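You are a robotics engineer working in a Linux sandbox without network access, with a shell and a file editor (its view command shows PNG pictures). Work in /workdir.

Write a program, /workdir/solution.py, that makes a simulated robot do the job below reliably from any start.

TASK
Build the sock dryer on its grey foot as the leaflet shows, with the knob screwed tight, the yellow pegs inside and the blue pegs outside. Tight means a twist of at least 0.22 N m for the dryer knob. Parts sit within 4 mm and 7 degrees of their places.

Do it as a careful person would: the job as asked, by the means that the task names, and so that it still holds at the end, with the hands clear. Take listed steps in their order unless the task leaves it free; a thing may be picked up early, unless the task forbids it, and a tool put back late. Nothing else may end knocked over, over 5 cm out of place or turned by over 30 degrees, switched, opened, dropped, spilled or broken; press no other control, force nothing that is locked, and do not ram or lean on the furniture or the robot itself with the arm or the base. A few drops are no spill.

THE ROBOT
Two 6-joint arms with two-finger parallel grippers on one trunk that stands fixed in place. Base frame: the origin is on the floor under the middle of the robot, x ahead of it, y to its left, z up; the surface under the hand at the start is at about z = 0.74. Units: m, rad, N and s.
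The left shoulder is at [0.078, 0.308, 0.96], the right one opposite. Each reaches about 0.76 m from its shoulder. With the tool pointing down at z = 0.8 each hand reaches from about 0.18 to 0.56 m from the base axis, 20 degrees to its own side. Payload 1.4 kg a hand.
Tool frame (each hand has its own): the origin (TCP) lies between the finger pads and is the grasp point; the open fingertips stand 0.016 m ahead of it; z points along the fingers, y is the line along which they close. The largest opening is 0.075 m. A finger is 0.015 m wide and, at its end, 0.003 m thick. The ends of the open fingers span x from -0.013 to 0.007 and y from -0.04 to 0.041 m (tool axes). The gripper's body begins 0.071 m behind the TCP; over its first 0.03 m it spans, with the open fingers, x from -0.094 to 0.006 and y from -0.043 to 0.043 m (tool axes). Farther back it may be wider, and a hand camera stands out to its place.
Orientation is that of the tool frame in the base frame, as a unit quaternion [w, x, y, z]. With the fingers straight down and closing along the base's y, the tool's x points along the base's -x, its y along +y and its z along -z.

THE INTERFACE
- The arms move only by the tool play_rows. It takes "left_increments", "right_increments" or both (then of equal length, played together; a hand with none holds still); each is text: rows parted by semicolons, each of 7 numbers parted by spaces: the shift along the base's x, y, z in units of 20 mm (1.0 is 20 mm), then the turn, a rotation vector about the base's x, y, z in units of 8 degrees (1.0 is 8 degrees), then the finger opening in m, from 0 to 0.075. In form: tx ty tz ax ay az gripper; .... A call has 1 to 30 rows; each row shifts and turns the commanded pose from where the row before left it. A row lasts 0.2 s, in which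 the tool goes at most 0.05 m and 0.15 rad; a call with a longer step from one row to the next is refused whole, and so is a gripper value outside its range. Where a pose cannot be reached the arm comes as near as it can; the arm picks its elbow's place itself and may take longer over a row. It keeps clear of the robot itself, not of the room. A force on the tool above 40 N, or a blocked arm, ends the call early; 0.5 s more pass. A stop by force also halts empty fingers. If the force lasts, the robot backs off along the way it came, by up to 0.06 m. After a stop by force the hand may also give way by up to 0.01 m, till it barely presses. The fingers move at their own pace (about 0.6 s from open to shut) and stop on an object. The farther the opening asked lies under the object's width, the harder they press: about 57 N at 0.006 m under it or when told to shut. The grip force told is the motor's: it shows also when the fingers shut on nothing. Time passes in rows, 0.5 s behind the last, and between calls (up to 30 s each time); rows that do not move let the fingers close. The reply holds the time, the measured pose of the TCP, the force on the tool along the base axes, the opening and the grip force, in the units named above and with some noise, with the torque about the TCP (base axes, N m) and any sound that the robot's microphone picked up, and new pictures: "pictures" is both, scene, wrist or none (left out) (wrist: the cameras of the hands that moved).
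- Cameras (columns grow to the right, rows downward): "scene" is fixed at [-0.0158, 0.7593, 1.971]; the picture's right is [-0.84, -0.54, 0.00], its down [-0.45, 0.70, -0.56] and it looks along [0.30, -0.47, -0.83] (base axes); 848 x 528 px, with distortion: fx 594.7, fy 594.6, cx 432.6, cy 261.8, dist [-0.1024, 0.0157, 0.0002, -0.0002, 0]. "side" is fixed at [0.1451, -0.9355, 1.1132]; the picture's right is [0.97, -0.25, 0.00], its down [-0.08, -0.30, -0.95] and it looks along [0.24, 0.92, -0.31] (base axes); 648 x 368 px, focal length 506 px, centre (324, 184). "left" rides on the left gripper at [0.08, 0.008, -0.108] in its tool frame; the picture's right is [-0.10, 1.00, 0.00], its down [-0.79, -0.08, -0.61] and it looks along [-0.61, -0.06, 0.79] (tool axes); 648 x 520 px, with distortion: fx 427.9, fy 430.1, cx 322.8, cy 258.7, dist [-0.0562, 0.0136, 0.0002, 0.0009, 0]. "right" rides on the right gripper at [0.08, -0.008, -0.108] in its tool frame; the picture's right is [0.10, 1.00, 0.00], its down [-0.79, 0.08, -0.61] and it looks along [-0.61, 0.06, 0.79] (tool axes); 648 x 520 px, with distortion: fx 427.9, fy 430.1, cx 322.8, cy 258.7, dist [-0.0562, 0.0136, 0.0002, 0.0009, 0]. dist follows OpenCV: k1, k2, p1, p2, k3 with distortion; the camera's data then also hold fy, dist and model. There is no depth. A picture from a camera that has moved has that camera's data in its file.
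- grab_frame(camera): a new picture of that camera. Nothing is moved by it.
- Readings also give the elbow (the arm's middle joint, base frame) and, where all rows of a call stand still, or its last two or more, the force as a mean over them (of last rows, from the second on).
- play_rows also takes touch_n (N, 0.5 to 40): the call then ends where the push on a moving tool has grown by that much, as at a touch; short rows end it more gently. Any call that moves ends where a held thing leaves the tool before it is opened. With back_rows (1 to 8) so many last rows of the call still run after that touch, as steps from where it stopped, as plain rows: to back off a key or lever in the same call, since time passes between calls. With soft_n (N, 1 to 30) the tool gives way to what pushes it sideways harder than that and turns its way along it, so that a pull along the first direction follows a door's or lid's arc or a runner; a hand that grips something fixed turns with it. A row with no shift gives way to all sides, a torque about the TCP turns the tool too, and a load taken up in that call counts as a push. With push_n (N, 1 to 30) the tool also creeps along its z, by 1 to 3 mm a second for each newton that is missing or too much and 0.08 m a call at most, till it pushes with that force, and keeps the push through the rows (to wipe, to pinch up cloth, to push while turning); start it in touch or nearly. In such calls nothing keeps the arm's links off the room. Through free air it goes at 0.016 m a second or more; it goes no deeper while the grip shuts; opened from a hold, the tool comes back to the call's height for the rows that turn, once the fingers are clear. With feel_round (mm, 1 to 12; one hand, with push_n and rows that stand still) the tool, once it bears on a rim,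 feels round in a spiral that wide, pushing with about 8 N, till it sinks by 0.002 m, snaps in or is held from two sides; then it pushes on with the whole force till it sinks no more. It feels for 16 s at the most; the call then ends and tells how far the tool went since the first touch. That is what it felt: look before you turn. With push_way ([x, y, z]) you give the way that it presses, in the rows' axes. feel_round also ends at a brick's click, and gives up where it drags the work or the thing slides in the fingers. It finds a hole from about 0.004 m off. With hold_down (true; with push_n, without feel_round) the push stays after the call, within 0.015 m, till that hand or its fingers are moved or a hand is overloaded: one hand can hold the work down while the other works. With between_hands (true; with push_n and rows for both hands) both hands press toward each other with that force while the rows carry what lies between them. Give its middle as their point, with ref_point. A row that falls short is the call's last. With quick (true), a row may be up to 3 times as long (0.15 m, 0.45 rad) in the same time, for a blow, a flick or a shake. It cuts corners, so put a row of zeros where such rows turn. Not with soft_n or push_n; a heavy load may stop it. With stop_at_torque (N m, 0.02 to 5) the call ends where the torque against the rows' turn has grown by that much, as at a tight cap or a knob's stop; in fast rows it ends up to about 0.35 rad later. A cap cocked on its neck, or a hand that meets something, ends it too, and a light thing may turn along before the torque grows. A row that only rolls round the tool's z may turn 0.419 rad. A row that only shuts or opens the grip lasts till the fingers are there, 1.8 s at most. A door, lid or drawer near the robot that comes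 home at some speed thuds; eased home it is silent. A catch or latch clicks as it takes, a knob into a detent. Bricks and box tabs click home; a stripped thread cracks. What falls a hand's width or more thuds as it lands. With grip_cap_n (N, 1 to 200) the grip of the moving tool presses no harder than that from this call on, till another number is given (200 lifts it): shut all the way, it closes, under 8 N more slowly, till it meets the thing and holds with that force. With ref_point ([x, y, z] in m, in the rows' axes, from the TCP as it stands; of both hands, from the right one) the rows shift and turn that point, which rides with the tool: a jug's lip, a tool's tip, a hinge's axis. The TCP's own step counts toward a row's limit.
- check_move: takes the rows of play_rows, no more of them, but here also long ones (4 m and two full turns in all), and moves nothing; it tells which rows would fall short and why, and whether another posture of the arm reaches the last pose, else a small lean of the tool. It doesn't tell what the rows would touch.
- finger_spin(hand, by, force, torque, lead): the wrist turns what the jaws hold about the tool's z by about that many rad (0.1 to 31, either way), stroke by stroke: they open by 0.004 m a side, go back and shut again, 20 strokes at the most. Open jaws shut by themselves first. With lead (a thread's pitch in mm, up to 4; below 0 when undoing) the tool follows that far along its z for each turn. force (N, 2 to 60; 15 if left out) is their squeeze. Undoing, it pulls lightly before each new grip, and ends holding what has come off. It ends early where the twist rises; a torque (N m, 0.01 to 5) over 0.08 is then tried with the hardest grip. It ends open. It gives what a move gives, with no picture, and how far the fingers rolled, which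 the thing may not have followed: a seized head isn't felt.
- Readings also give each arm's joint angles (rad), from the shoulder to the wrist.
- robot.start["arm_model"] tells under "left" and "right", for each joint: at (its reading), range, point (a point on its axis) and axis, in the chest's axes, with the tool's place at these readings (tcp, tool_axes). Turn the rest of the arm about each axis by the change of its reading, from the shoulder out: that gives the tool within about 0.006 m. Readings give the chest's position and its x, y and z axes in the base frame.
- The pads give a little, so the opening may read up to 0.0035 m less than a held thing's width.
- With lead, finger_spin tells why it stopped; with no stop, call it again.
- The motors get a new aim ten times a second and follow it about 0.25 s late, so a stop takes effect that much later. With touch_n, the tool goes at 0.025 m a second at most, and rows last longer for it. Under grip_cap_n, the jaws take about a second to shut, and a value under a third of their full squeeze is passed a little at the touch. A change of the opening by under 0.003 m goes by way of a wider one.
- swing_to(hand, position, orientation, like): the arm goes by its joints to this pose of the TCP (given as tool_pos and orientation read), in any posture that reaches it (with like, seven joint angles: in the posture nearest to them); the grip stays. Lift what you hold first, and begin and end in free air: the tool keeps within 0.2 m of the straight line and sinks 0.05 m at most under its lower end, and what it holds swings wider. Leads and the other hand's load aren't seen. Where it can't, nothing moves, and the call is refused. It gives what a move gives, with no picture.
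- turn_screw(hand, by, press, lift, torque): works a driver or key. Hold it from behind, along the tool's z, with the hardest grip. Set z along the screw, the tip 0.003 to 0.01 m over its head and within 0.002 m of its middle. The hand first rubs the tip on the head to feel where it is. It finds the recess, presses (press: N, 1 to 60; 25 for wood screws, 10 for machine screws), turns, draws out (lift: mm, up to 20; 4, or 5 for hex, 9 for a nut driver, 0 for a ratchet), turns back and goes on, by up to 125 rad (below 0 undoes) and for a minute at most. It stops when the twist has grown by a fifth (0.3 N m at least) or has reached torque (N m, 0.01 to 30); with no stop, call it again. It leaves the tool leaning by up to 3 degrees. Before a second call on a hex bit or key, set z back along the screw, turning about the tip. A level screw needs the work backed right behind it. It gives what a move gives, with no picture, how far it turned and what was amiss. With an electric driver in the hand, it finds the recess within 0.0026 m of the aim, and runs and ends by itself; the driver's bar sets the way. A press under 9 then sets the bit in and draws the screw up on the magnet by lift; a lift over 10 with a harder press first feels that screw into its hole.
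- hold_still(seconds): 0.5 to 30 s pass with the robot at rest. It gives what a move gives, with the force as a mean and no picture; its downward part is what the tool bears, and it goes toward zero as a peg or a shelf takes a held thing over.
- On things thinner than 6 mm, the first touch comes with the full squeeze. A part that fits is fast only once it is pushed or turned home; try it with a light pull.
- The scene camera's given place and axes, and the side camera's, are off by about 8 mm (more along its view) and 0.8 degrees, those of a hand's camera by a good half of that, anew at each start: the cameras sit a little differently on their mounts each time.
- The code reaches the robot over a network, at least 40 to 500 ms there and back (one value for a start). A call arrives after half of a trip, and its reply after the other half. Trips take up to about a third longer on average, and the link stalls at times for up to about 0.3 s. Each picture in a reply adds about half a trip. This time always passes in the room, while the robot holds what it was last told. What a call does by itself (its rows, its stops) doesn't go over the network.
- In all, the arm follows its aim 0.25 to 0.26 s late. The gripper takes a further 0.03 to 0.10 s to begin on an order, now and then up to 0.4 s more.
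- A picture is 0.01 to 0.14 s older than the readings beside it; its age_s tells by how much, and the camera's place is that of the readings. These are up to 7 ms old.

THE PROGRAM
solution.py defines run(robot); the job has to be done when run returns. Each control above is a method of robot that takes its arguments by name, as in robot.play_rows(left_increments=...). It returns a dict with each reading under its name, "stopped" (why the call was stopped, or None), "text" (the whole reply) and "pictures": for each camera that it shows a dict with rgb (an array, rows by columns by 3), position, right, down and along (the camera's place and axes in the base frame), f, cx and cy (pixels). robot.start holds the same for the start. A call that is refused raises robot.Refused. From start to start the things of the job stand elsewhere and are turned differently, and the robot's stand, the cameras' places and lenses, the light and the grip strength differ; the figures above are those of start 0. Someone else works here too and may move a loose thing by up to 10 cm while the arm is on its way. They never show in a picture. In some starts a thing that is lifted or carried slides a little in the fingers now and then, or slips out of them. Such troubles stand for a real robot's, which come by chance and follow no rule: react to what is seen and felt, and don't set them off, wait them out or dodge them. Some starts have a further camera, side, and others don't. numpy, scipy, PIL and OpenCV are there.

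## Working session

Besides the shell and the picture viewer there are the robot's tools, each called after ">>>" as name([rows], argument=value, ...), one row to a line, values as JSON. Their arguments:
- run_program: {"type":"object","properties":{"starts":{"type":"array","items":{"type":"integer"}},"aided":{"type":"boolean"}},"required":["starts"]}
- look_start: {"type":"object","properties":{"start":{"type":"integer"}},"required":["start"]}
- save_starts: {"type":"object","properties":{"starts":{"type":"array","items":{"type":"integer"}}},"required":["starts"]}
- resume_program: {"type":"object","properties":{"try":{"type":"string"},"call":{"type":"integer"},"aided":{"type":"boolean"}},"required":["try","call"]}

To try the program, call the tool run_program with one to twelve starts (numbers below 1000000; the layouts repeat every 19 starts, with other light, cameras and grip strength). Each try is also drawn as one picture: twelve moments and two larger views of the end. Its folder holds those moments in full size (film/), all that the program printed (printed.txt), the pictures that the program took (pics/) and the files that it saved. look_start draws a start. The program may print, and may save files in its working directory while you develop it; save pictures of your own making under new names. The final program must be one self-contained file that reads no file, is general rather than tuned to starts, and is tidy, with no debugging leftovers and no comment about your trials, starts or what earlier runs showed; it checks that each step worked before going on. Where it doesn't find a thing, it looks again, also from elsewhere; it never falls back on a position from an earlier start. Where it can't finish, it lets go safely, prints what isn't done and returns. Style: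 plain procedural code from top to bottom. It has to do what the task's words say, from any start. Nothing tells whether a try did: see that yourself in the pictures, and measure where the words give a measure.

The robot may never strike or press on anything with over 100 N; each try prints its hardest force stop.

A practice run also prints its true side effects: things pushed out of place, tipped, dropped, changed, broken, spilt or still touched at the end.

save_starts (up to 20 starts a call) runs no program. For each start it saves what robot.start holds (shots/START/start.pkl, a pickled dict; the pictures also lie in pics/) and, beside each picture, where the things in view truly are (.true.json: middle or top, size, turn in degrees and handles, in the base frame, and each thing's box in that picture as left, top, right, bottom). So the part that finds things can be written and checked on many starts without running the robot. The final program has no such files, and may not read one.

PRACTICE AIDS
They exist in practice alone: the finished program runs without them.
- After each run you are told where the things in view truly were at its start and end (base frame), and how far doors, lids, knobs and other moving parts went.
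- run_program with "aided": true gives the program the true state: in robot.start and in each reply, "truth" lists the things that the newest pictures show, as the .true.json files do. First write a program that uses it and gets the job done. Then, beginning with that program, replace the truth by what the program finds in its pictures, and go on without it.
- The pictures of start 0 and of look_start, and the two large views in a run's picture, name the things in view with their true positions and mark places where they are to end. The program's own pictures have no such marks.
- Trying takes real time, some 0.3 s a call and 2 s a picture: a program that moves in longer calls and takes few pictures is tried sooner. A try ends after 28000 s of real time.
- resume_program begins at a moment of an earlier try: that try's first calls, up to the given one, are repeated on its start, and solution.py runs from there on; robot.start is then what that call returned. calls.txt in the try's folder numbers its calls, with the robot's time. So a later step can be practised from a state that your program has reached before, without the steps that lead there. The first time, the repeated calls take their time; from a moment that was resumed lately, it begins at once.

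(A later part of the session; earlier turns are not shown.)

```bash
cd /workdir; sed -n 1,75p src/15_models.py; sed -n 120,228p src/15_models.py
```

```text
# ---------------------------------------------------------------- drawings of the parts (mm)
# An edge row holds: point, direction, the normals of its two faces, rounding radius, type, colour.

CONVEX, ROUND, CONCAVE, SMOOTH = range(4)
TEAL, PLAIN, YELLOW, BLUE, WOOD, YELLOW_OR_BLUE = range(6)
CORNERS = np.array([[1, 1], [-1, 1], [-1, -1], [1, -1.0]])
FACES = np.array([[0, 1, 0], [-1, 0, 0], [0, -1, 0], [1, 0, 0.0]])


def line(a, b, face_a, face_b, count, radius=0, kind=CONVEX):
    a, b = np.array(a, float), np.array(b, float)
    margin = min(1 / norm(b - a), 0.2)
    s = margin + (1 - 2 * margin) * (np.arange(count) + 0.5) / count
    return np.c_[a + s[:, None] * (b - a),
                 np.tile([*unit(b - a), *unit(face_a), *unit(face_b), radius, kind], (count, 1))]


def circle(r, z, face_a, face_b, count, radius=0, kind=CONVEX):
    """The faces are given as (outward, upward)."""
    angle = (np.arange(count) + 0.5) * 2 * np.pi / count
    out = np.c_[np.cos(angle), np.sin(angle), 0 * angle]
    return np.c_[out * r + UP * z, np.cross(UP, out), unit(out * face_a[0] + UP * face_a[1]),
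                 unit(out * face_b[0] + UP * face_b[1]), np.tile([radius, kind], (count, 1))]


def flanks(r, z0, z1, count):
    return np.vstack([line(UP * z0, UP * z1, [s, 0, 0], [s, 0, 0], count, r, ROUND) for s in (1, -1)])


def rectangle(middle, hx, hy, z):
    return np.c_[CORNERS * [hx, hy] + middle, [z] * 4]


def hole(middle, hx, hy, z, up=1, count=5):
    c = rectangle(middle, hx, hy, z)
    return np.vstack([line(c[i], c[(i + 1) % 4], UP * up, -FACES[i], count) for i in range(4)])


def column(levels, counts, bottom=0, top=0, radius=0):
    """Rectangular sections (hx, hy, z) from the bottom up; bottom and top give the points on each end edge."""
    rings = [rectangle((0, 0), hx - radius, hy - radius, z) for hx, hy, z in levels]
    rings[0][:, 2] += radius
    rings[-1][:, 2] -= radius
    faces = [[np.cross(a[(i + 1) % 4] - a[i], b[i] - a[i]) for i in range(4)] for a, b in zip(rings, rings[1:])]
    rows = []
    for i in range(4):
        rows += [line(a[i], b[i], f[i], f[i - 1], n, radius) for a, b, f, n in zip(rings, rings[1:], faces, counts)]
        rows += [line(rings[k][i], rings[k][(i + 1) % 4], faces[k][i], UP * up, n, radius)
                 for k, up, n in ((0, -1, bottom), (-1, 1, top)) if n]
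    return np.vstack(rows)


def hull(points):
    """The bounding planes of a convex solid, in metres."""
    return np.unique(ConvexHull(np.array(points, float)).equations.round(6), axis=0) * [1, 1, 1, MM]


def box(x, y, hx, hy, z0, z1, count):
    edges = column([(hx, hy, z0), (hx, hy, z1)], (3,), count, count)
    edges[:, :2] += x, y
    return edges


def block_corners(block):
    x, y, hx, hy, *levels = block
    angle = np.arange(16) * np.pi / 8
    plan = CORNERS * [hx, hy] + (x, y) if hy > 0 else np.c_[x + hx * np.cos(angle), y + hx * np.sin(angle)]
    return np.array([(*p, z) for p in plan for z in levels])


def make_model(colour, edges, blocks):
    """A block (x, y, hx, hy, z0, z1) is a box; with hy = 0 a drum of radius hx; with hy < 0 a ring of bore -hy."""
    rows = np.vstack(edges)
    brim = rectangle((0, 0), 8, 8, 2)
    return make_model(PLAIN, [column([(6, 6, 0), (8, 8, 2), (8, 8, 177)], (1, 45), 3, 5),
                              *[line(brim[i], brim[(i + 1) % 4], FACES[i], FACES[i] - UP, 7) for i in range(4)],
                              column([(6, 6, 177), (6, 6, 194), (4.7, 4.7, 196)], (6, 1), top=3),
                              flanks(3.5, 196, 216, 5)],
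                      [(0, 0, 8, 8, 2, 177), (0, 0, 6, 6, 177, 195), (0, 0, 3.5, 0, 195, 218)])


def draw_hub():
    pockets = [hole((s * 18.1, 0), 3.9, 4.9, 22, count=4) for s in (1, -1)]
    pockets += [hole((0, s * 18.1), 4.9, 3.9, 22, count=4) for s in (1, -1)]
    body = [circle(28, 22, (1, 0), (0, 1), 56), circle(28, 0, (1, 0), (0, -1), 56), flanks(28, 0, 22, 7)]
    bore = [hole((0, 0), 6.25, 6.25, 22), hole((0, 0), 6.25, 6.25, 0, -1)]
    return make_model(TEAL, body + bore + pockets, [(0, 0, 28, 0, 0, 22)])


def draw_arm():
    """The origin is where the tenon leaves the bar; x runs outward along the bar."""
    edges = [column([(1.7, 2.4, -20), (3.6, 4.45, -15.7), (3.6, 4.45, 0)], (2, 6), bottom=2)]
    for z, up in ((0, -1), (10, 1)):
        edges += [line([-4, s * 9, z], [99, s * 9, z], UP * up, [0, s, 0], 26) for s in (1, -1)]
        edges += [line([x, -6, z], [x, 6, z], UP * up, [s, 0, 0], 5) for x, s in ((-7, -1), (102, 1))]
        edges += [hole((x * 1000, 0), 8.37, 4.91, z, up) for x in SLOTS]
    edges += [line([x, k * 6, 0], [x, k * 6, 10], [s, 0, 0], [0, k, 0], 4, 3) for x, s in ((-4, -1), (99, 1))
              for k in (1, -1)]
    return make_model(PLAIN, edges, [(47.5, 0, 53.7, 9, 0, 10), (0, 0, 3.6, 4.45, -19, 0)])


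def draw_knob():
    dome = np.array([(18.8, 13), (13, 16.4), (6, 17.7), (0, 18)])
    faces = np.diff(dome, axis=0)[:, ::-1] * [1, -1]
    edges = [circle(19.6, 0, (1, 0), (0, -1), 44), flanks(19.6, 0, 10, 6),
             circle(18.8, 10, (1, 0), (1, 0.5), 30, kind=CONCAVE),
             circle(*dome[0], (1, 0), faces[0], 56), circle(*dome[1], *faces[:2], 44, kind=SMOOTH),
             circle(*dome[2], *faces[1:], 22, kind=SMOOTH)]
    model = make_model(TEAL, edges, [(0, 0, 19.5, 0, 0, 10), (0, 0, 18.2, 0, 10, 13), (0, 0, 7, 0, 13, 17)])
    model['solids'][2] = hull([way * r + UP * (z - 0.2) for r, z in dome
                               for way in turn(2, np.arange(16) * np.pi / 8)[:, :3, 0]])
    return model


def draw_peg_head(colour):
    return make_model(colour, [column([(11.25, 6.9, 0), (11.25, 6.9, 12)], (4,), 6, 6, 2.5)],
                      [(0, 0, 10.4, 6.1, 0.8, 11.2)])


def draw_peg(colour):
    """The origin is in the middle of the head's underside; x runs along the head."""
    edges = [draw_peg_head(colour)['edges'][:, :14] / [MM, MM, MM, *[1] * 9, MM, 1],
             column([(2.9, 3.95, -52), (5.6, 3.95, -43.5), (7.7, 4, -11)], (5, 14), bottom=6),
             column([(7.7, 4.25, -11), (7.7, 4.25, 0)], (4,))]
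    edges += [line([-4.8, s * 4.25, -11], [4.8, s * 4.25, -11], [0, s, 0], -UP, 6) for s in (1, -1)]
    return make_model(colour, edges, [(0, 0, 10.4, 6.1, 0.8, 11.2), (0, 0, 7.5, 3.9, -14, 1),
                                      (0, 0, 5.5, 3.9, -43, -14),
                                      (0, 0, 2.8, 3.9, -52, -43)])


def draw_stand():
    return make_model(WOOD, [box(0, 0, 105, 42, 54.5, 68, 14), box(0, 0, 105, 53, 0, 7.7, 10)],
                      [(0, 0, 105, 42, 0, 68), (0, 0, 105, 53, 0, 7.7)])


def draw_rack():
    rails = [(0, s * 30, 90, 5, 0, 23.5) for s in (1, -1)]
    bars = [(s * 83, 0, 5, 25, 0, 8) for s in (1, -1)]
    return make_model(WOOD, [box(*rail, 14) for rail in rails], rails + bars)


def draw_block():
    return make_model(WOOD, [box(0, 0, 35, 35, 0, 45, 10)], [(0, 0, 35, 35, 0, 45)])


def draw_leaflet():
    """The origin is in the middle of its lower edge; it leans back along x."""
    edges = [line([0, -213, 2], [0, 213, 2], [-1, 0, 0.55], -UP, 60)]
    edges += [line([0, s * 213, 2], [82, s * 213, 150], [-1, 0, 0.55], [0, s, 0], 25) for s in (1, -1)]
    steps = ((-3, 0, 40), (18, 40, 90), (45, 90, 160), (83, 160, 280))
    return make_model(PLAIN, edges, [((x + 175) / 2, 0, (175 - x) / 2, 216, z0, z1) for x, z0, z1 in steps])


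def draw_fingers(width):
    """The outline of the fingers as their own camera sees it."""
    corners = [(6.16, 24.68, -53.31), (5.94, 7.43, -11.63), (5.73, 2.6, 16.13), (5.21, 0, 15.59),
               (-5.13, 0, 15.62), (-17.66, 0, 1.51), (-45.11, 1.85, -29)]
    edges = []
    for s in (1, -1):
        points = [(x, s * (width / MM / 2 + t), z) for x, t, z in corners]
        edges += [line(a, b, [1, 0, 0], [1, 0, 0], n) for a, b, n in zip(points, points[1:], (20, 14, 3, 5, 10, 10))]
    return make_model(PLAIN, edges, [])


def gripper_solids(width):
    return [s - np.c_[np.zeros((len(s), 3)), s[:, 1] * side * width / 2] for s, side in zip(GRIPPER, (1, -1, 0))]


FINGER = [(5.7, 0, 16), (5.7, 2.6, 16), (-5.1, 0, 16), (-5.1, 2.6, 16), (6.2, 0, -56), (6.2, 26, -56), (-68, 0, -56),
          (-68, 26, -56)]
GRIPPER = [hull(np.array(FINGER) * [1, s, 1])
           for s in (1, -1)] + [hull(list(itertools.product((-94, 10), (-68, 68), (-55, -90))))]
PLATE = (-30, 0, 192, 437, 796, 862)   # the robot's own
PLATE_SOLIDS = [hull(block_corners(PLATE))]
SLOTS = (0.0441, 0.0841)
STAND_PLACES = [shift([x, y, 0.068]) for y in (-0.024, 0.024) for x in (-0.069, -0.023, 0.023, 0.069)]
POST_IN_BLOCK = shift(UP * 0.006)
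MODELS = dict(foot=draw_foot(), dish=draw_dish(), post=draw_post(), hub=draw_hub(), arm=draw_arm(), knob=draw_knob(),
              yellow=draw_peg(YELLOW), blue=draw_peg(BLUE), stand=draw_stand(), rack=draw_rack(), block=draw_block(),
              leaflet=draw_leaflet())
HEADS = dict(yellow=draw_peg_head(YELLOW), blue=draw_peg_head(BLUE))
```

```bash
cd /workdir; sed -n 1,392p src/70_handle.py
```

```text
# ---------------------------------------------------------------- taking things

LONG = ('arm', 'post', 'yellow', 'blue')
LEANING = [0.006, 0.006, 0.006, 0.08, 0.08, 0.12]
IN_GRIP = [0.003, 0.0007, 0.003, 0.015, 0.1, 0.025]
SLID_IN_GRIP = [0.02, 0.0007, 0.02, 0.015, 0.7, 0.025]
BETWEEN_ARMS = np.repeat([0.004, 0.025], 3)
ARM_YAWS = np.arange(-8, 9, 2) * DEG
# Poses in which a part looks much the same.
TWINS = {kind: [shift(MODELS[kind]['middle'] * [1, 1, 0] + UP * height) @ turn(axis, np.pi)
                @ shift(MODELS[kind]['middle'] * [-1, -1, 0] - UP * height)
                for axis in axes] for kind, height, axes in (('arm', 0.005, (0, 1, 2)), ('hub', 0.011, (0,)))}


def observe(pic, name, doubt=FINE, reach=0.008, guess=None):
    model, within = appearance(name)
    return track(pic, model, PARTS[name]['T'] if guess is None else guess, doubt, reach, within,
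                 yaws=ARM_YAWS if name in fitted('arm') else (0,))


def look(hand):
    """A new picture; the things at rest in it refine the calibration."""
    pic = take_picture(hand)
    for name, part in PARTS.items():
        if part['mark'] and name != 'leaflet' and range_to(pic, middle_of(part)) < 0.45:
            model, within = appearance(name)
            if best_views([pic], model, part['T'], within):
                found = observe(pic, name)
                if found['score'] > 0.62 and found['count'] > 40 and found['strain'] < 3:
                    add_sighting(pic, part['mark'], found)
    calibrate(1)
    return place_camera(pic)


def locate_in_fixture(pic, name):
    """Where a peg stands in the stand, or the post in its block."""
    part = PARTS[name]
    found = observe(pic, part['on'])
    if found['match'] > 0.45:
        set_pose(part['on'], found['T'])
    own = track(pic, HEADS.get(part['kind'], part['model']), part['T'], [0.001] * 3 + [0.015] * 3, 0.002,
                [name, part['on']])
    if found['match'] < 0.45 and own['match'] < 0.6:
        note(part['on'], find_again(*appearance(part['on']))[0], [])
        raise Trouble('the %s is not where it was' % part['on'])
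    return own['T'] if own['match'] > 0.5 else part['T']


def refit(pic, name, found):
    """A long thing may have slid along itself or come to lean on something; the fit is begun from many poses."""
    sight, length = unit(middle_of(PARTS[name]) - pic['T'][:3, 3]), turn(2, long_heading(name))[:3, 0]
    other = max((observe(pic, name, LEANING, guess=shift(far * sight + along * length) @ PARTS[name]['T'])
                 for far in (-0.008, 0, 0.008) for along in np.arange(-3, 4) * 0.015), key=lambda f: f['evidence'])
    return other if other['evidence'] > found['evidence'] + 15 and other['match'] > 0.75 else found


def may_have_tipped(pic, name, found):
    """Whether another resting pose suits the picture better."""
    middle, part = middle_of(PARTS[name]), PARTS[name]
    place = shift([*middle[:2], level_at(middle)]) @ turn(2, long_heading(name))
    _, T, fits = identify([pic], part['model'], place, rests_of(part['kind']), leave_out=[name])
    return T is not None and fits[0][1]['score'] > found['score'] + 0.06 and fits[0][1]['evidence'] > found['evidence']


def study(pic, name):
    """Forgets where a thing lies and finds it afresh, beginning with a view of its whole place."""
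    whole = picture_of(carry(PARTS[name]['T'], PARTS[name]['model']['edges'][::3, :3]), 0.24, 0.34, [name])
    lose(name)
    known = set(PARTS)
    search([whole, pic], STATE['lost_at'])
    for new in set(PARTS) - known:
        PARTS[new]['studied'] = True


def locate(pic, name):
    """Where a loose thing lies, from a close picture. If that is in doubt, the thing is found afresh."""
    part = PARTS[name]
    if part['on'] in FIXTURES:
        return locate_in_fixture(pic, name)
    guesses = [part['T'] @ turn(2, yaw * DEG) for yaw in ((0, 22, 45, 68) if name in ('foot', 'hub') else (0,))]
    doubt = FINE if part['mark'] else [0.006] * 3 + [0.1] * 3
    found = max((observe(pic, name, doubt, guess=T) for T in guesses), key=lambda f: f['evidence'])
    if found['score'] < 0.85 and not part['on'] and part['kind'] in LONG:
        found = refit(pic, name, found)
    doubtful = not part.pop('studied', False) and found['score'] < 0.85 and not part['on'] and (
        found['match'] < 0.68 or may_have_tipped(pic, name, found))
    if doubtful or found['score'] < 0.45 and found['match'] < 0.7:
        study(pic, name)
        raise Trouble('the %s is not where it was' % name)
    middle, seen = middle_of(part), inv(pic['T']) @ found['T']
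    moved = error_about(middle, found['T'], part['T'])
    if not part['on'] and part['kind'] in LONG and (norm(moved[3:5]) > 4 * DEG or abs(moved[2]) > 0.008):
        part.update(T=found['T'], mark=None)
    elif not part['on'] and (norm(moved[:3]) > 0.004 or norm(moved[3:]) > 4 * DEG):
        turned = heading(found['T'] @ inv(part['T']))
        note(name, shift(middle + moved[:3] * [1, 1, 0]) @ turn(2, turned) @ shift(-middle) @ part['T'], [(pic, found)])
        calibrate()
    return place_camera(pic)['T'] @ seen


def find_again(model, names, enough=0.5):
    """Finds a thing that stands upright, first where it was and then round about; gives its pose and the picture."""
    before = shift(PARTS[names[0]]['T'][:3, 3]) @ turn(2, heading(PARTS[names[0]]['T']))
    rests = turn(2, np.arange(-42, 45, 6) * DEG)
    for far in (0.3, 0.4, 0.46):
        pic = picture_of(carry(before, model['edges'][::6, :3]), far - 0.08, far, names)
        for away in [NONE, *(0.06 * turns(8)[:, :3, 0] if far > 0.35 else [])]:
            support, T, _ = identify([pic], model, shift(away) @ before, rests, away.any(), names)
            if support > enough:
                print('  again', names[0], '%d' % (support * 100), (error_about(before[:3, 3], T, before) * [1e3, 1e3, 1e3, 57, 57, 57]).round(1))  # DEBUG
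                return T, pic
    raise Trouble('cannot see the ' + names[0])


def lose(name):
    STATE['lost_at'] = middle_of(PARTS[name])
    forget(name)


def level_at(point):
    """The height of the table there, or of the dish's floor."""
    dish = PARTS['dish']['T'] if 'dish' in PARTS else shift(UP)
    inside = 0.02 < norm((point - dish[:3, 3])[:2]) < 0.11 and point[2] > dish[2, 3]
    return dish[2, 3] + 0.0032 if inside else TABLE


def long_heading(name):
    axis = PARTS[name]['T'][:3, 0 if PARTS[name]['kind'] in ('arm', 'hub', 'foot', 'knob', 'dish') else 2]
    return np.arctan2(axis[1], axis[0])


def close_on(hand, name, at, grip, width, awkward=False):
    """Goes from the standoff to the pose 'at', shuts the fingers and checks that they have the thing."""
    H = HANDS[hand]
    stopped = slide_to(hand, at @ shift(-UP * 0.016))
    settle(hand, at @ shift(-UP * 0.016), 1.5 * MM, tries=2)
    stopped = stopped or slide_to(hand, at, 0.008, free=False)
    if not stopped and norm((tool(hand) - at)[:3, 3]) < 0.006:
        settle(hand, at, 1.1 * MM, tries=3)
        off = twist(inv(at) @ tool(hand))
        fingers(hand, 0)
        if -0.004 < H['width'] - width < 0.0025 or awkward and 0.006 < H['width'] < max(width + 0.003, 0.022):
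            H.update(holds=name, held_width=H['width'], slips_at=0.004 if awkward else H['width'] - 0.005,
                     grasp=inv(grip @ delta(off * [1, 0, 1, 0, 1, 0])))
            part = PARTS[name]
            if part['state'] == 'loose':
                part['homes'] = [(part['on'], part['T'], None)]
            part.update(state='held', on=None, mark=None)
            take_reading(hand, H['motors'])
            return
    relax(hand, width + 2 * FINGER_GAP)
    slide_to(hand, tool(hand) @ shift(-UP * STANDOFF))
    raise Trouble('could not grip the ' + name)


def set_opening(hand, opening):
    if abs(HANDS[hand]['opening'] - opening) > 0.001:
        fingers(hand, opening)


def take(hand, name, number):
    """Grips a thing at rest with the grip of that number."""
    part, table = PARTS[name], grips(PARTS[name]['kind'])
    grip, width = table['pose'][number], table['width'][number]
    planned = part['T']
    if HANDS[hand]['opening'] > width + 2 * FINGER_GAP:
        set_opening(hand, width + 2 * FINGER_GAP)
    travel(hand, planned @ grip @ shift(-UP * STANDOFF))
    set_opening(hand, width + 2 * FINGER_GAP)
    T = locate(look(hand), name)
    moved = error_about(middle_of(part), T, planned)
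    if norm(moved[:2]) > 0.008 or abs(moved[2]) > 0.012 or norm(moved[3:]) > 9 * DEG:
        print('  moved', (moved * [1e3, 1e3, 1e3, 57, 57, 57]).round())  # DEBUG
        raise Trouble('the %s lies otherwise than thought' % name)
    set_pose(name, T)
    try:
        close_on(hand, name, T @ grip, grip, width, table['cost'][number] >= AWKWARD)
    except Trouble:
        part['failed'] = part['failed'] + 0.5 * (np.abs(table['pose'] - grip).max((1, 2)) < 0.2)
        raise


def take_up(hand, name, number):
    part, on = PARTS[name], PARTS[name]['on']
    take(hand, name, number)
    if 'place' in part:
        draw_out(hand, *part.pop('place'))
    else:
        slide_to(hand, lifted(name, on, tool(hand)), 0.008, free=False)
    if grips(part['kind'])['cost'][number] < AWKWARD:
        see_held(take_picture(hand), True)


def fit_held(pic, hand, may_be_twin):
    """Finds a thing in the fingers, with either camera; it may have slid or swung in them. None if out of sight."""
    H, own = HANDS[hand], pic['hand'] == hand
    gripper, part = pic['tool' if own else 'other_tool'], PARTS[H['holds']]
    model, guess, pad = part['model'], gripper @ H['grasp'], gripper @ shift(UP * 0.008)
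    covers = covers_for(pic, carry(guess, model['middle']), model['size'], [H['holds']], 0)
    if len(outline(pic, model, guess, covers)[0]) < 20:
        return None

    def best_near(T, swings, reach, doubt):
        swung = pad @ turn(1, np.multiply(swings, DEG)) @ inv(pad) @ T
        starts = scan(pic, model, swung, reach + 25 * (not own), covers)
        doubt = np.hypot(doubt, BETWEEN_ARMS * (not own))
        fits = [fit(pic, model, T, pad, doubt, covers, start, (8, 6, 4, 3, 2, 2)) for _, start in starts[:4]]
        return max([*fits, fit(pic, model, T, pad, doubt, covers)], key=lambda f: f['evidence'])

    found = best_near(guess, [0], 8, IN_GRIP)
    if found['match'] < 0.85:
        slid = best_near(guess, range(-45, 46, 5), 50, SLID_IN_GRIP)
        better = slid['evidence'] > found['evidence'] + 4 + 0.05 * found['count'] and slid['lead'] > found['lead'] + 3
        if better and slid['count'] > 15 and advantage(slid, found) > -2:
            found = slid
    rivals = [(T @ twin, [0], 8, IN_GRIP) for twin in TWINS.get(part['kind'], []) * may_be_twin
              for T in (guess, found.get('T', guess))]
    if part['kind'] == 'arm' and found['match'] < 0.7 and may_be_twin:
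        rivals += [(guess @ shift([along, 0, 0]), [-10, -5, 0, 5, 10], 40, SLID_IN_GRIP)
                   for along in (-0.04, -0.02, 0.02, 0.04)]
    for T, *search_range in rivals:
        if gap_to(gripper_balls(inv(T) @ gripper, H['width'] + 0.004), model, EYE) > -0.002:
            rival = best_near(T, *search_range)
            found = rival if rival['lead'] > max(found['lead'], 0) + 9 and advantage(rival, found) > 0 else found
    return found


def see_held(pic, may_be_twin=False):
    """Measures how the thing sits in the fingers of the hand that took the picture."""
    H = HANDS[pic['hand']]
    found = fit_held(pic, pic['hand'], may_be_twin)
    if found is None:
        return NO_FIT
    if found['match'] < 0.4:
        raise Trouble('cannot see the %s in the fingers' % H['holds'])
    change = twist(inv(shift(UP * 0.008)) @ inv(pic['tool']) @ found['T'] @ inv(H['grasp']) @ shift(UP * 0.008)) * [1e3, 1e3, 1e3, 57, 57, 57]  # DEBUG
    if norm(change) > 4: print('  SLID', H['holds'], change.round(), '%d' % (found['match'] * 100))  # DEBUG
    H['grasp'] = inv(pic['tool']) @ found['T']
    PARTS[H['holds']]['T'] = found['T']
    return found


def let_go(hand, state, on=None, back=0.035):
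    """Opens the fingers a little and draws them back."""
    H = HANDS[hand]
    relax(hand)
    PARTS[H['holds']].update(state=state, on=on)
    H.update(holds=None, place=None)
    fingers(hand, H['held_width'] + 0.0095)
    slide_to(hand, tool(hand) @ shift(-UP * back), 0.01)


def revise_grasp(hand, T):
    """Takes over what the other hand saw of a held thing, as far as flat fingers let a thing move."""
    H = HANDS[hand]
    grasps = [H['grasp'] @ twin for twin in [EYE, *TWINS.get(PARTS[H['holds']]['kind'], [])]]
    change, grasp = min(((twist(inv(tool(hand)) @ T @ inv(g)), g) for g in grasps), key=lambda c: norm(c[0][[3, 5]]))
    H['grasp'] = delta(change * [1, 0, 1, 0, 1, 0]) @ grasp


def hand_over(giver, goals):
    """Passes the held thing to the other hand, which grips it so that it can fit it."""
    H, taker = HANDS[giver], OTHER[giver]
    name = H['holds']
    table = grips(PARTS[name]['kind'])
    takes, costs = takers(taker, name, goals)
    number = None
    if len(takes):
        _, number, T = plan_meeting(name, giver, inv(H['grasp']), H['held_width'], takes, costs, 8)
    if number is None:
        put_away(giver)
        raise Trouble('no way to hand the %s over' % name)
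    grip, width = table['pose'][number], table['width'][number]
    travel(giver, T @ inv(H['grasp']))
    if HANDS[taker]['opening'] > width + 2 * FINGER_GAP:
        set_opening(taker, width + 2 * FINGER_GAP)
    see_held(take_picture(giver))
    travel(taker, PARTS[name]['T'] @ grip @ shift(-UP * STANDOFF))
    set_opening(taker, width + 2 * FINGER_GAP)
    found = fit_held(take_picture(taker), giver, True) or NO_FIT
    if found['match'] < 0.5:
        raise Trouble('the %s hand cannot see the %s' % (taker, name))
    moved = twist(inv(PARTS[name]['T'] @ grip) @ found['T'] @ grip)
    print('  meet', (moved * [1e3, 1e3, 1e3, 57, 57, 57]).round(), '%d' % (found['match'] * 100))  # DEBUG
    if norm(moved[:3]) > 0.011 or norm(moved[3:]) > 6 * DEG:
        revise_grasp(giver, found['T'])
        raise Trouble('the %s sits otherwise in the fingers than thought' % name)
    close_on(taker, name, found['T'] @ grip, grip, width)
    H['holds'] = None
    fingers(giver, H['held_width'] + 2 * FINGER_GAP)
    slide_to(giver, tool(giver) @ shift(-UP * STANDOFF))
    see_held(take_picture(taker), True)
    return taker


# ---------------------------------------------------------------- fitting things

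FIRST_DOUBT = np.diag(np.array([0.005, 0.005, 0.003, 0.015, 0.015, 0.06]) ** 2)
DRIFT = np.diag(np.repeat([0.0005, 0.003], 3) ** 2)
ARM_PLAY = np.diag(np.array([0.0005, 0.0005, 0.0008, 0.03, 0.03, 0.05]) ** 2)


def spread_at(found, spread, point):
    """The uncertainty of a fit, as shift and turn about the point in base axes."""
    R, arm = found['axes'][:3, :3], point - found['axes'][:3, 3]
    move = np.block([[R, np.cross(R.T, arm).T], [0 * R, R]])
    return move @ spread @ move.T


def tip_of(name):
    return carry(PARTS[name]['T'], FITS[PARTS[name]['kind']][1])


def sight_on(pic, on, change, tip):
    """How far a thing is from where it is thought to be (about the point tip), and the spread of that.
    The hub's arms tell of it too."""
    weights, errors = [], []
    for name in [on] + fitted('arm') * (on == 'hub'):
        aim = observe(pic, name, [0.005, 0.005, 0.002 + 0.002 * (name != on), 0.02, 0.02, 0.06], 0.009,
                      change @ PARTS[name]['T'])
        print('%d n%d' % (aim['match'] * 100, aim['count']), end=' ')  # DEBUG
        if aim['match'] > 0.55 and aim['count'] > (18 if name == on else 30):
            play = spread_at(dict(axes=PARTS[name]['T']), ARM_PLAY * (name != on), tip)
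            weights.append(np.linalg.inv(spread_at(aim, np.linalg.inv(aim['information']), tip) + play))
            errors.append(error_about(tip, inv(change) @ aim['unbiased'], PARTS[name]['T']))
    if not weights:
        return None, None
    spread = np.linalg.inv(sum(weights))
    return spread @ sum(w @ e for w, e in zip(weights, errors)), spread


def align(hand, on, pic):
    """Corrects the pose of the thing 'on' relative to the held one; tells whether the picture shows both."""
    name = HANDS[hand]['holds']
    before = tip_of(name)
    held = see_held(pic) if pic['hand'] == hand else observe(pic, name, [0.004] * 3 + [0.015] * 3, 0.01)
    if held['match'] < 0.5:
        return False
    tip = tip_of(name)
    sight = unit(tip - pic['T'][:3, 3])
    # A picture tells little about distance, unless the thing has plainly slid.
    nearer = sight * (sight @ (tip - before))
    set_pose(on, shift(nearer) @ PARTS[on]['T'])
    STATE['doubt'][:3, :3] += np.outer(sight, sight) * norm(tip - before - 0.5 * nearer) ** 2
    print('    align', pic['hand'][0], '%d' % (held['match'] * 100), end=' ')  # DEBUG
    error, spread = sight_on(pic, on, held['T'] @ inv(PARTS[name]['T']), tip)
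    if error is None:
        return False
    noise = np.diag(np.repeat([0.15 * MM, 0.006], 3) ** 2) + spread + spread_at(held, held['spread'], tip)
    noise[:3, :3] += np.outer(sight, sight) * (3 * MM if name == 'knob' else 1.5 * MM) ** 2
    doubt = STATE['doubt'] + DRIFT
    gain = doubt @ np.linalg.inv(doubt + noise)
    step = gain @ error
    print((step * [1e3, 1e3, 1e3, 57, 57, 57]).round(1))  # DEBUG
    set_pose(on, shift(tip) @ delta(step) @ shift(-tip) @ PARTS[on]['T'])
    STATE.update(doubt=doubt - gain @ doubt, last_sight=unit(sight * [1, 1, 0]))
    return True


def watch(hand, on, mouth):
    """A picture of the place where the held thing goes in, by the other hand and from a new side."""
    name = HANDS[hand]['holds']
    points = np.vstack([carry(PARTS[n]['T'], PARTS[n]['model']['edges'][:, :3]) for n in (name, on)])
    points = points[np.argsort(norm(points - mouth))[:160:2]]
    return picture_of(points, 0.16, 0.28, [name, on],
                      liking=lambda sight: -np.abs(sight @ STATE['last_sight']) - 1.5 * np.abs(sight[:, 2] + 0.6))


def press(hand, goals, forces, step=0.003):
    """Aims the soft arm through poses that may lie inside what it meets; its load's tip pushes with these forces."""
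    tip, path = tip_of(HANDS[hand]['holds']), []
    leads = [lead_for(hand, force, tip) for force in forces]
    for a, b, before, lead in zip([tool(hand), *goals], goals, [0 * leads[0], *leads], leads):
        leg = straight(hand, b, a, step)
        if slack(leg).min() < -0.02:
            raise Trouble('out of reach')
        path += list((leg + np.linspace(before, lead, len(leg)))[1:])
    make_way(hand, path)
    if follow({hand: [*path, path[-1]]}, free=False) == FELL_SHORT and not HANDS[OTHER[hand]]['holds']:
        park(OTHER[hand])


def choose_place(hand):
    """The free place that the hand can best reach with its present grip, or None."""
    H = HANDS[hand]
    kind, grip = PARTS[H['holds']]['kind'], inv(H['grasp'])
    table = grips(kind)
    if not np.isfinite(table['placing'][np.abs(table['pose'] - grip)[:, :3].dot([1, 1, 1, 20]).sum(1).argmin()]):
        return None
    widths = np.array([H['held_width']])
```

```bash
cd /workdir; cat src/30_vision.py
```

```text
# ---------------------------------------------------------------- fitting drawings to pictures

VAGUE = np.diag(np.repeat([0.05, 0.5], 3) ** -2)
NO_FIT = dict(score=0, match=0, count=0, shown=0, evidence=-99, lead=-99, marks=np.zeros((0, 5)))


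def ramp(value, low, high):
    return np.clip((value - low) / (high - low), 0, 1)


def chroma(rgb, blur):
    g = np.log(cv2.GaussianBlur(rgb.astype(np.float32), (0, 0), blur) + 4)
    return g[..., 0] - g[..., 1], g[..., 2] - g[..., 1]


def layers(pic):
    """The picture's tones (times 50) and how much each pixel has of each colour (0 to 255)."""
    if 'layers' not in pic:
        g = np.sqrt(pic['rgb'].astype(np.float32) / 255 + 0.01) * 100
        tones = g @ np.array([[1 / 3, 1.5, 0.75], [1 / 3, -1.5, 0.75], [1 / 3, 0, -1.5]], np.float32)
        a, b = (c - np.float32(t) for c, t in zip(chroma(pic['rgb'], 0.9), HANDS[pic['hand']]['table_colour']))
        teal = ramp(-a, 0.12, 0.3) * ramp(b, 0.26, 0.19)
        plain = ramp(a + b, 0.05, 0.12) * ramp(np.abs(a - 0.08), 0.16, 0.1) * ramp(np.abs(b - 0.13), 0.19, 0.14)
        yellow = ramp(-b, 0.5, 0.75) * ramp(a, 0, 0.1)
        blue = ramp(b, 0.25, 0.4) * ramp(-a, 0, 0.12)
        wood = ramp(a, 0.15, 0.24) * ramp(-b, 0.05, 0.15) * (1 - yellow)
        colours = [teal, plain, yellow, blue, wood, np.maximum(yellow, blue)]
        pic['layers'] = ((cv2.GaussianBlur(tones, (0, 0), 0.6) * 50).astype(np.int16),
                         (np.array(colours) * 255).astype(np.uint8))
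    return pic['layers']


def project(pic, X):
    """Pixels of the points X, given in the camera's frame."""
    x, y = (X[..., k] / np.maximum(X[..., 2], 1e-4) for k in (0, 1))
    k1, k2, p1, p2 = pic.get('dist', np.zeros(5))[:4]
    r2 = np.minimum(x * x + y * y, 2.0)
    s = 1 + k1 * r2 + k2 * r2 * r2
    return np.stack([pic['f'] * (x * s + 2 * p1 * x * y + p2 * (r2 + 2 * x * x)) + pic['cx'],
                     pic.get('fy', pic['f']) * (y * s + p1 * (r2 + 2 * y * y) + 2 * p2 * x * y) + pic['cy']], -1)


def sight_line(pic, uv):
    K = np.array([[pic['f'], 0, pic['cx']], [0, pic.get('fy', pic['f']), pic['cy']], [0, 0, 1.0]])
    xy = cv2.undistortPoints(np.array([[uv]], float), K, np.array(pic.get('dist', np.zeros(5)), float))
    return np.r_[xy.ravel(), 1]


def in_picture(pic, X, uv, border=3):
    height, width = pic['rgb'].shape[:2]
    return (X[..., 2] > 0.02) & (uv > border).all(-1) & (uv < [width - 1 - border, height - 1 - border]).all(-1)


def hidden(eye, X, solids, grow=-0.0003):
    """Which of the points X have one of the solids between them and the eye."""
    ray = X - eye
    out = np.zeros(len(X), bool)
    for planes in solids:
        speed = ray @ planes[:, :3].T
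        speed[np.abs(speed) < 1e-12] = 1e-12
        t = -(planes[:, :3] @ eye + planes[:, 3] - grow) / speed
        entry, leave = np.where(speed < 0, t, 0).max(1), np.where(speed > 0, t, 9).min(1)
        out |= (entry < leave) & (entry < 1 - 0.001 / norm(ray)) & (leave > 0)
    return out


def covered(pic, X, covers):
    """Which points (base frame) are behind one of the covers: (solids, pose, margin)."""
    out = np.zeros(len(X), bool)
    for solids, T, grow in covers:
        back = inv(T)
        out[~out] = hidden(carry(back, pic['T'][:3, 3]), carry(back, X[~out]), solids, grow)
    return out


def outline(pic, model, T, covers):
    """The model's visible edge points: rows, points (part frame), pixels, outward normals, whether a crease."""
    E = model['edges']
    along, A, B, radius, kind = E[:, 3:6], E[:, 6:9], E[:, 9:12], E[:, 12:13], E[:, 13]
    view = inv(pic['T']) @ T
    eye = inv(view)[:3, 3]
    v = unit(eye - E[:, :3])
    a, b, end_on = (A * v).sum(1), (B * v).sum(1), (along * v).sum(1)
    out = unit(np.cross(along, v))
    out *= np.where(kind == ROUND, A[:, 0], np.sign((out * (A + B)).sum(1)))[:, None]
    toward = unit(v - along * end_on[:, None])
    s = np.clip(radius / np.maximum(((eye - E[:, :3]) * toward).sum(1), 1e-4)[:, None], 0, 0.9)
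    crease = (a > 0) & (b > 0) & (kind != ROUND)
    X = E[:, :3] + radius * np.where(crease[:, None], unit(A + B), out * np.sqrt(1 - s * s) + toward * s)
    uv = project(pic, carry(view, X))
    facing = np.choose(kind.astype(int), [np.maximum(a, b), 1, np.minimum(a, b) - 0.12, -a * b]) > 0
    rows = np.nonzero(facing & (np.abs(end_on) < 0.97) & in_picture(pic, carry(view, X), uv))[0]
    rows = rows[~hidden(eye, X[rows], model['solids'])]
    rows = rows[~covered(pic, carry(T, X[rows]), covers)]
    X, uv = X[rows], uv[rows]
    tangent, outward = (project(pic, carry(view, X + 1e-4 * d[rows])) - uv for d in (along, out))
    normal = unit(tangent[:, ::-1] * [1, -1])
    normal *= np.where((outward * normal).sum(1) < 0, -1, 1)[:, None]
    return rows, X, uv, normal, crease[rows]


def colour_at(pic, colour, uv):
    maps = layers(pic)[1]
    u, v = (np.clip(uv[..., k].round().astype(int), 0, maps.shape[2 - k] - 1) for k in (0, 1))
    return maps[colour, v, u] / 255


def nearest_edges(pic, uv, normal, colour, crease, span):
    """For each point: the offset of the likeliest edge along its normal, and how far to trust it."""
    s = np.arange(-span - 1.5, span + 1.6, 0.5)
    across = uv[:, None] + s[None, :, None] * normal[:, None]
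    tones = 0
    for k in (-1.5, 0, 1.5):
        at = (across + k * (normal[:, ::-1] * [1, -1])[:, None]).astype(np.float32)
        tones = tones + cv2.remap(layers(pic)[0], at[..., 0], at[..., 1], cv2.INTER_LINEAR,
                                  borderMode=cv2.BORDER_REPLICATE) / 150
    slope = norm(tones[:, 2:] - tones[:, :-2])
    inside, outside = (colour_at(pic, colour[:, None], across[:, 2:-2] + k * normal[:, None]) for k in (-2.2, 2.2))
    liking = (0.3 + 0.7 * inside) * (1 - 0.4 * outside * ~crease[:, None])
    peak = (slope[:, 1:-1] >= slope[:, 2:]) & (slope[:, 1:-1] > slope[:, :-2])
    merit = peak * np.sqrt(np.minimum(slope[:, 1:-1], 12)) * liking * np.exp(-0.5 * (s[2:-2] / (0.6 * span)) ** 2)
    k, r = merit.argmax(1), np.arange(len(uv))
    before, top, after = slope[r, k], slope[r, k + 1], slope[r, k + 2]
    offset = s[k + 2] + np.clip(0.25 * (before - after) / np.minimum(before - 2 * top + after, -1e-6), -0.5, 0.5)
    return offset, ramp(top, 0.5, 2.5) * (merit.max(1) > 0), inside[r, k]


def fit(pic, model, guess, axes, doubt, covers, start=None, spans=(6, 4, 3, 2, 2)):
    """Refines a pose. doubt: how far the guess may be off along and about the axes of the frame 'axes'."""
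    to_camera, from_part = inv(pic['T']) @ axes, inv(axes) @ guess
    x = np.zeros(6) if start is None else twist(inv(axes) @ start @ inv(from_part))
    prior = np.diag(np.asarray(doubt, float) ** -2)
    for span in spans:
        rows, X, uv, normal, crease = outline(pic, model, axes @ delta(x) @ from_part, covers)
        if len(rows) < 12:
            return dict(NO_FIT, T=guess)
        offset, trust, inside = nearest_edges(pic, uv, normal, model['edges'][rows, 14].astype(int), crease, span)
        J = np.array([((project(pic, carry(to_camera @ delta(x + e) @ from_part, X)) - uv) * normal).sum(1) / 1e-6
                      for e in np.eye(6) * 1e-6]).T
        share, step = np.where(crease, 0.35, 1.0), np.zeros(6)
        for power in (1, 1, 2, 2):
            misses = (J @ step - offset) / (0.25 * span)
            weight = 0.5 * trust * share * (0.4 + 0.6 * inside) / (1 + misses ** 2) ** power
            H = J.T @ (J * weight[:, None])
            step = np.linalg.solve(H + prior, J.T @ (weight * offset) - prior @ x)
        x = x + step
    good = ramp(np.abs(J @ step - offset), 1.3, 0.6) * ramp(trust, 0, 0.4) * share
    unbiased = x + np.linalg.solve(H + VAGUE, J.T @ (weight * (offset - J @ step)))
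    tinted = (good * (0.3 + 0.7 * ramp(inside, 0, 0.5))).sum()
    spill = (colour_at(pic, model['edges'][rows, 14].astype(int), uv + 4 * normal) * ~crease).sum()
    return dict(T=axes @ delta(x) @ from_part, score=tinted / share.sum(), match=good.sum() / share.sum(),
                count=good.sum(),
                evidence=0.85 * (good.sum() + tinted) - 0.7 * share.sum() - 1.5 * spill,
                lead=2 * good.sum() - share.sum(),
                shown=len(rows), marks=np.c_[uv, normal, 2 * good - share], strain=np.sqrt(x @ prior @ x), axes=axes,
                spread=np.linalg.inv(H + prior), unbiased=axes @ delta(unbiased) @ from_part, information=H + VAGUE)


def advantage(a, b):
    """How much better the picture bears out fit a than fit b, where their drawings differ."""
    gains = []
    for own, other in ((a['marks'], b['marks']), (b['marks'], a['marks'])):
        apart = own[:, None, :2] - other[:, :2]
        parallel = np.abs(own[:, 2:4] @ other[:, 2:4].T) > 0.9
        shared = parallel & (np.abs((apart * other[:, 2:4]).sum(2)) < 2.5) & (norm(apart) < 12)
        gains.append(own[~shared.any(1), 4].sum())
    return gains[0] - gains[1]


def scan(pic, model, poses, reach, covers):
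    """Slides each pose over the picture by up to reach pixels; gives (match, pose), the best first."""
    drawn = [(T, outline(pic, model, T, covers)) for T in poses]
    drawn = [(T, o) for T, o in drawn if len(o[0]) >= 12]
    if not drawn:
        return []
    tones, colours = layers(pic)
    pixels = np.vstack([o[2] for _, o in drawn])
    corner = pixels.min(0).astype(int) - 5 - reach
    size = pixels.max(0).astype(int) + 6 + reach - corner
    used = np.unique(model['edges'][:, 14]).astype(int)
    move = np.c_[np.eye(2), -corner].astype(np.float32)
    patch = cv2.warpAffine(tones, move, tuple(size), borderMode=cv2.BORDER_REPLICATE).astype(np.float32) / 50
    patch = cv2.GaussianBlur(patch, (0, 0), 0.8)
    gx, gy = cv2.Sobel(patch, -1, 1, 0, scale=1 / 8), cv2.Sobel(patch, -1, 0, 1, scale=1 / 8)
    power = (gx * gx + gy * gy).sum(2)
    gain = 1 / ((np.sqrt(power) + 1e-3) * (np.sqrt(power) + 1.5))
    tint = cv2.warpAffine(colours[used].max(0), move, tuple(size)).astype(np.float32) / 255
    field = np.dstack([(gx * gx - gy * gy).sum(2) * gain, 2 * (gx * gy).sum(2) * gain, tint])
    field = cv2.GaussianBlur(field, (0, 0), 1.0)
    found = []
    for T, (_, X, uv, normal, crease) in drawn:
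        stencil = np.zeros((*(size - 2 * reach)[::-1], 3), np.float32)
        share = np.where(crease, 0.35, 1.0)
        for layer, side, value in ((0, 0, normal[:, 0] ** 2 - normal[:, 1] ** 2), (1, 0, 2 * normal.prod(1)),
                                   (2, -2.5, 0.5), (2, 3, -0.25 * ~crease)):
            u, v = (uv + side * normal - corner - reach).round().astype(int).T
            np.add.at(stencil[..., layer], (v, u), value * share / (share.sum() + 15))
        _, match, _, at = cv2.minMaxLoc(cv2.matchTemplate(field, stencil, cv2.TM_CCORR))
        middle = carry(inv(pic['T']) @ T, X.mean(0))
        moved = sight_line(pic, project(pic, middle) + at - reach) * middle[2]
        found.append((match, shift(pic['T'][:3, :3] @ (moved - middle)) @ T))
    return sorted(found, key=lambda f: -f[0])


def take_picture(hand, pic=None):
    """A new picture of the hand's camera, with the camera's pose as well as it is known."""
    pic = dict(pic or STATE['robot'].grab_frame(camera=hand)['pictures'][hand], hand=hand)
    read = delta(twist(frame(pic['right'], pic['down'], pic['along'], pic['position']))) @ inv(CAMERA_MOUNT[hand])
    take_reading(hand, joints(hand, read))
    pic.update(q=HANDS[hand]['q'], width=HANDS[hand]['width'], other_tool=tool(OTHER[hand]),
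               other_width=HANDS[OTHER[hand]]['width'])
    return place_camera(pic)


def place_camera(pic):
    pic['tool'] = tool_at(pic['hand'], pic['q'])
    pic['T'] = pic['tool'] @ HANDS[pic['hand']]['mount']
    return pic


def in_view(pic, points, covers):
    """Pixels of the points (base frame), and which of them are in view."""
    X = carry(inv(pic['T']), points)
    uv = project(pic, X)
    seen = in_picture(pic, X, uv) & (norm(X) < 0.62)
    seen[seen] = ~covered(pic, points[seen], covers)
    return uv, seen


def own_covers(pic, margin=0.6 * MM):
    return [(gripper_solids(pic['width']), pic['tool'], margin), (PLATE_SOLIDS, EYE, 0.005)]


def learn_table_colour(hand, pictures):
    """Colours are judged against the bare table's."""
    grid = np.mgrid[0.2:0.62:0.01, -0.55:0.55:0.01, TABLE:TABLE + 0.5].reshape(3, -1).T
    samples = []
    for pic in pictures:
        uv, seen = in_view(pic, grid, own_covers(pic, 2 * MM))
        u, v = uv[seen].astype(int).T
        samples.append(np.stack([c[v, u] for c in chroma(pic['rgb'], 1.5)], -1))
    samples = np.vstack(samples)
    colour = max(samples[::25], key=lambda s: (norm(samples - s) < 0.04).sum())
    HANDS[hand]['table_colour'] = np.median(samples[norm(samples - colour) < 0.06], axis=0)


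def learn_mount(hand, pictures):
    """Finds from the fingers' outline how the camera sits on the gripper."""
    fits = []
    for pic in pictures:
        model = draw_fingers(pic['width'])
        _, start = scan(pic, model, [pic['tool'] @ shift(UP * z) for z in np.arange(-16, 17, 2) * MM], 40, [])[0]
        found = fit(pic, model, pic['tool'], pic['T'], [0.006] * 3 + [0.005] * 3, [], start)
        fits.append((found['score'], twist(inv(found['T']) @ pic['T'])))
    fits.sort(key=lambda f: -f[0])
    HANDS[hand]['mount'] = delta(np.median([f[1] for f in fits[:3]], axis=0))
```

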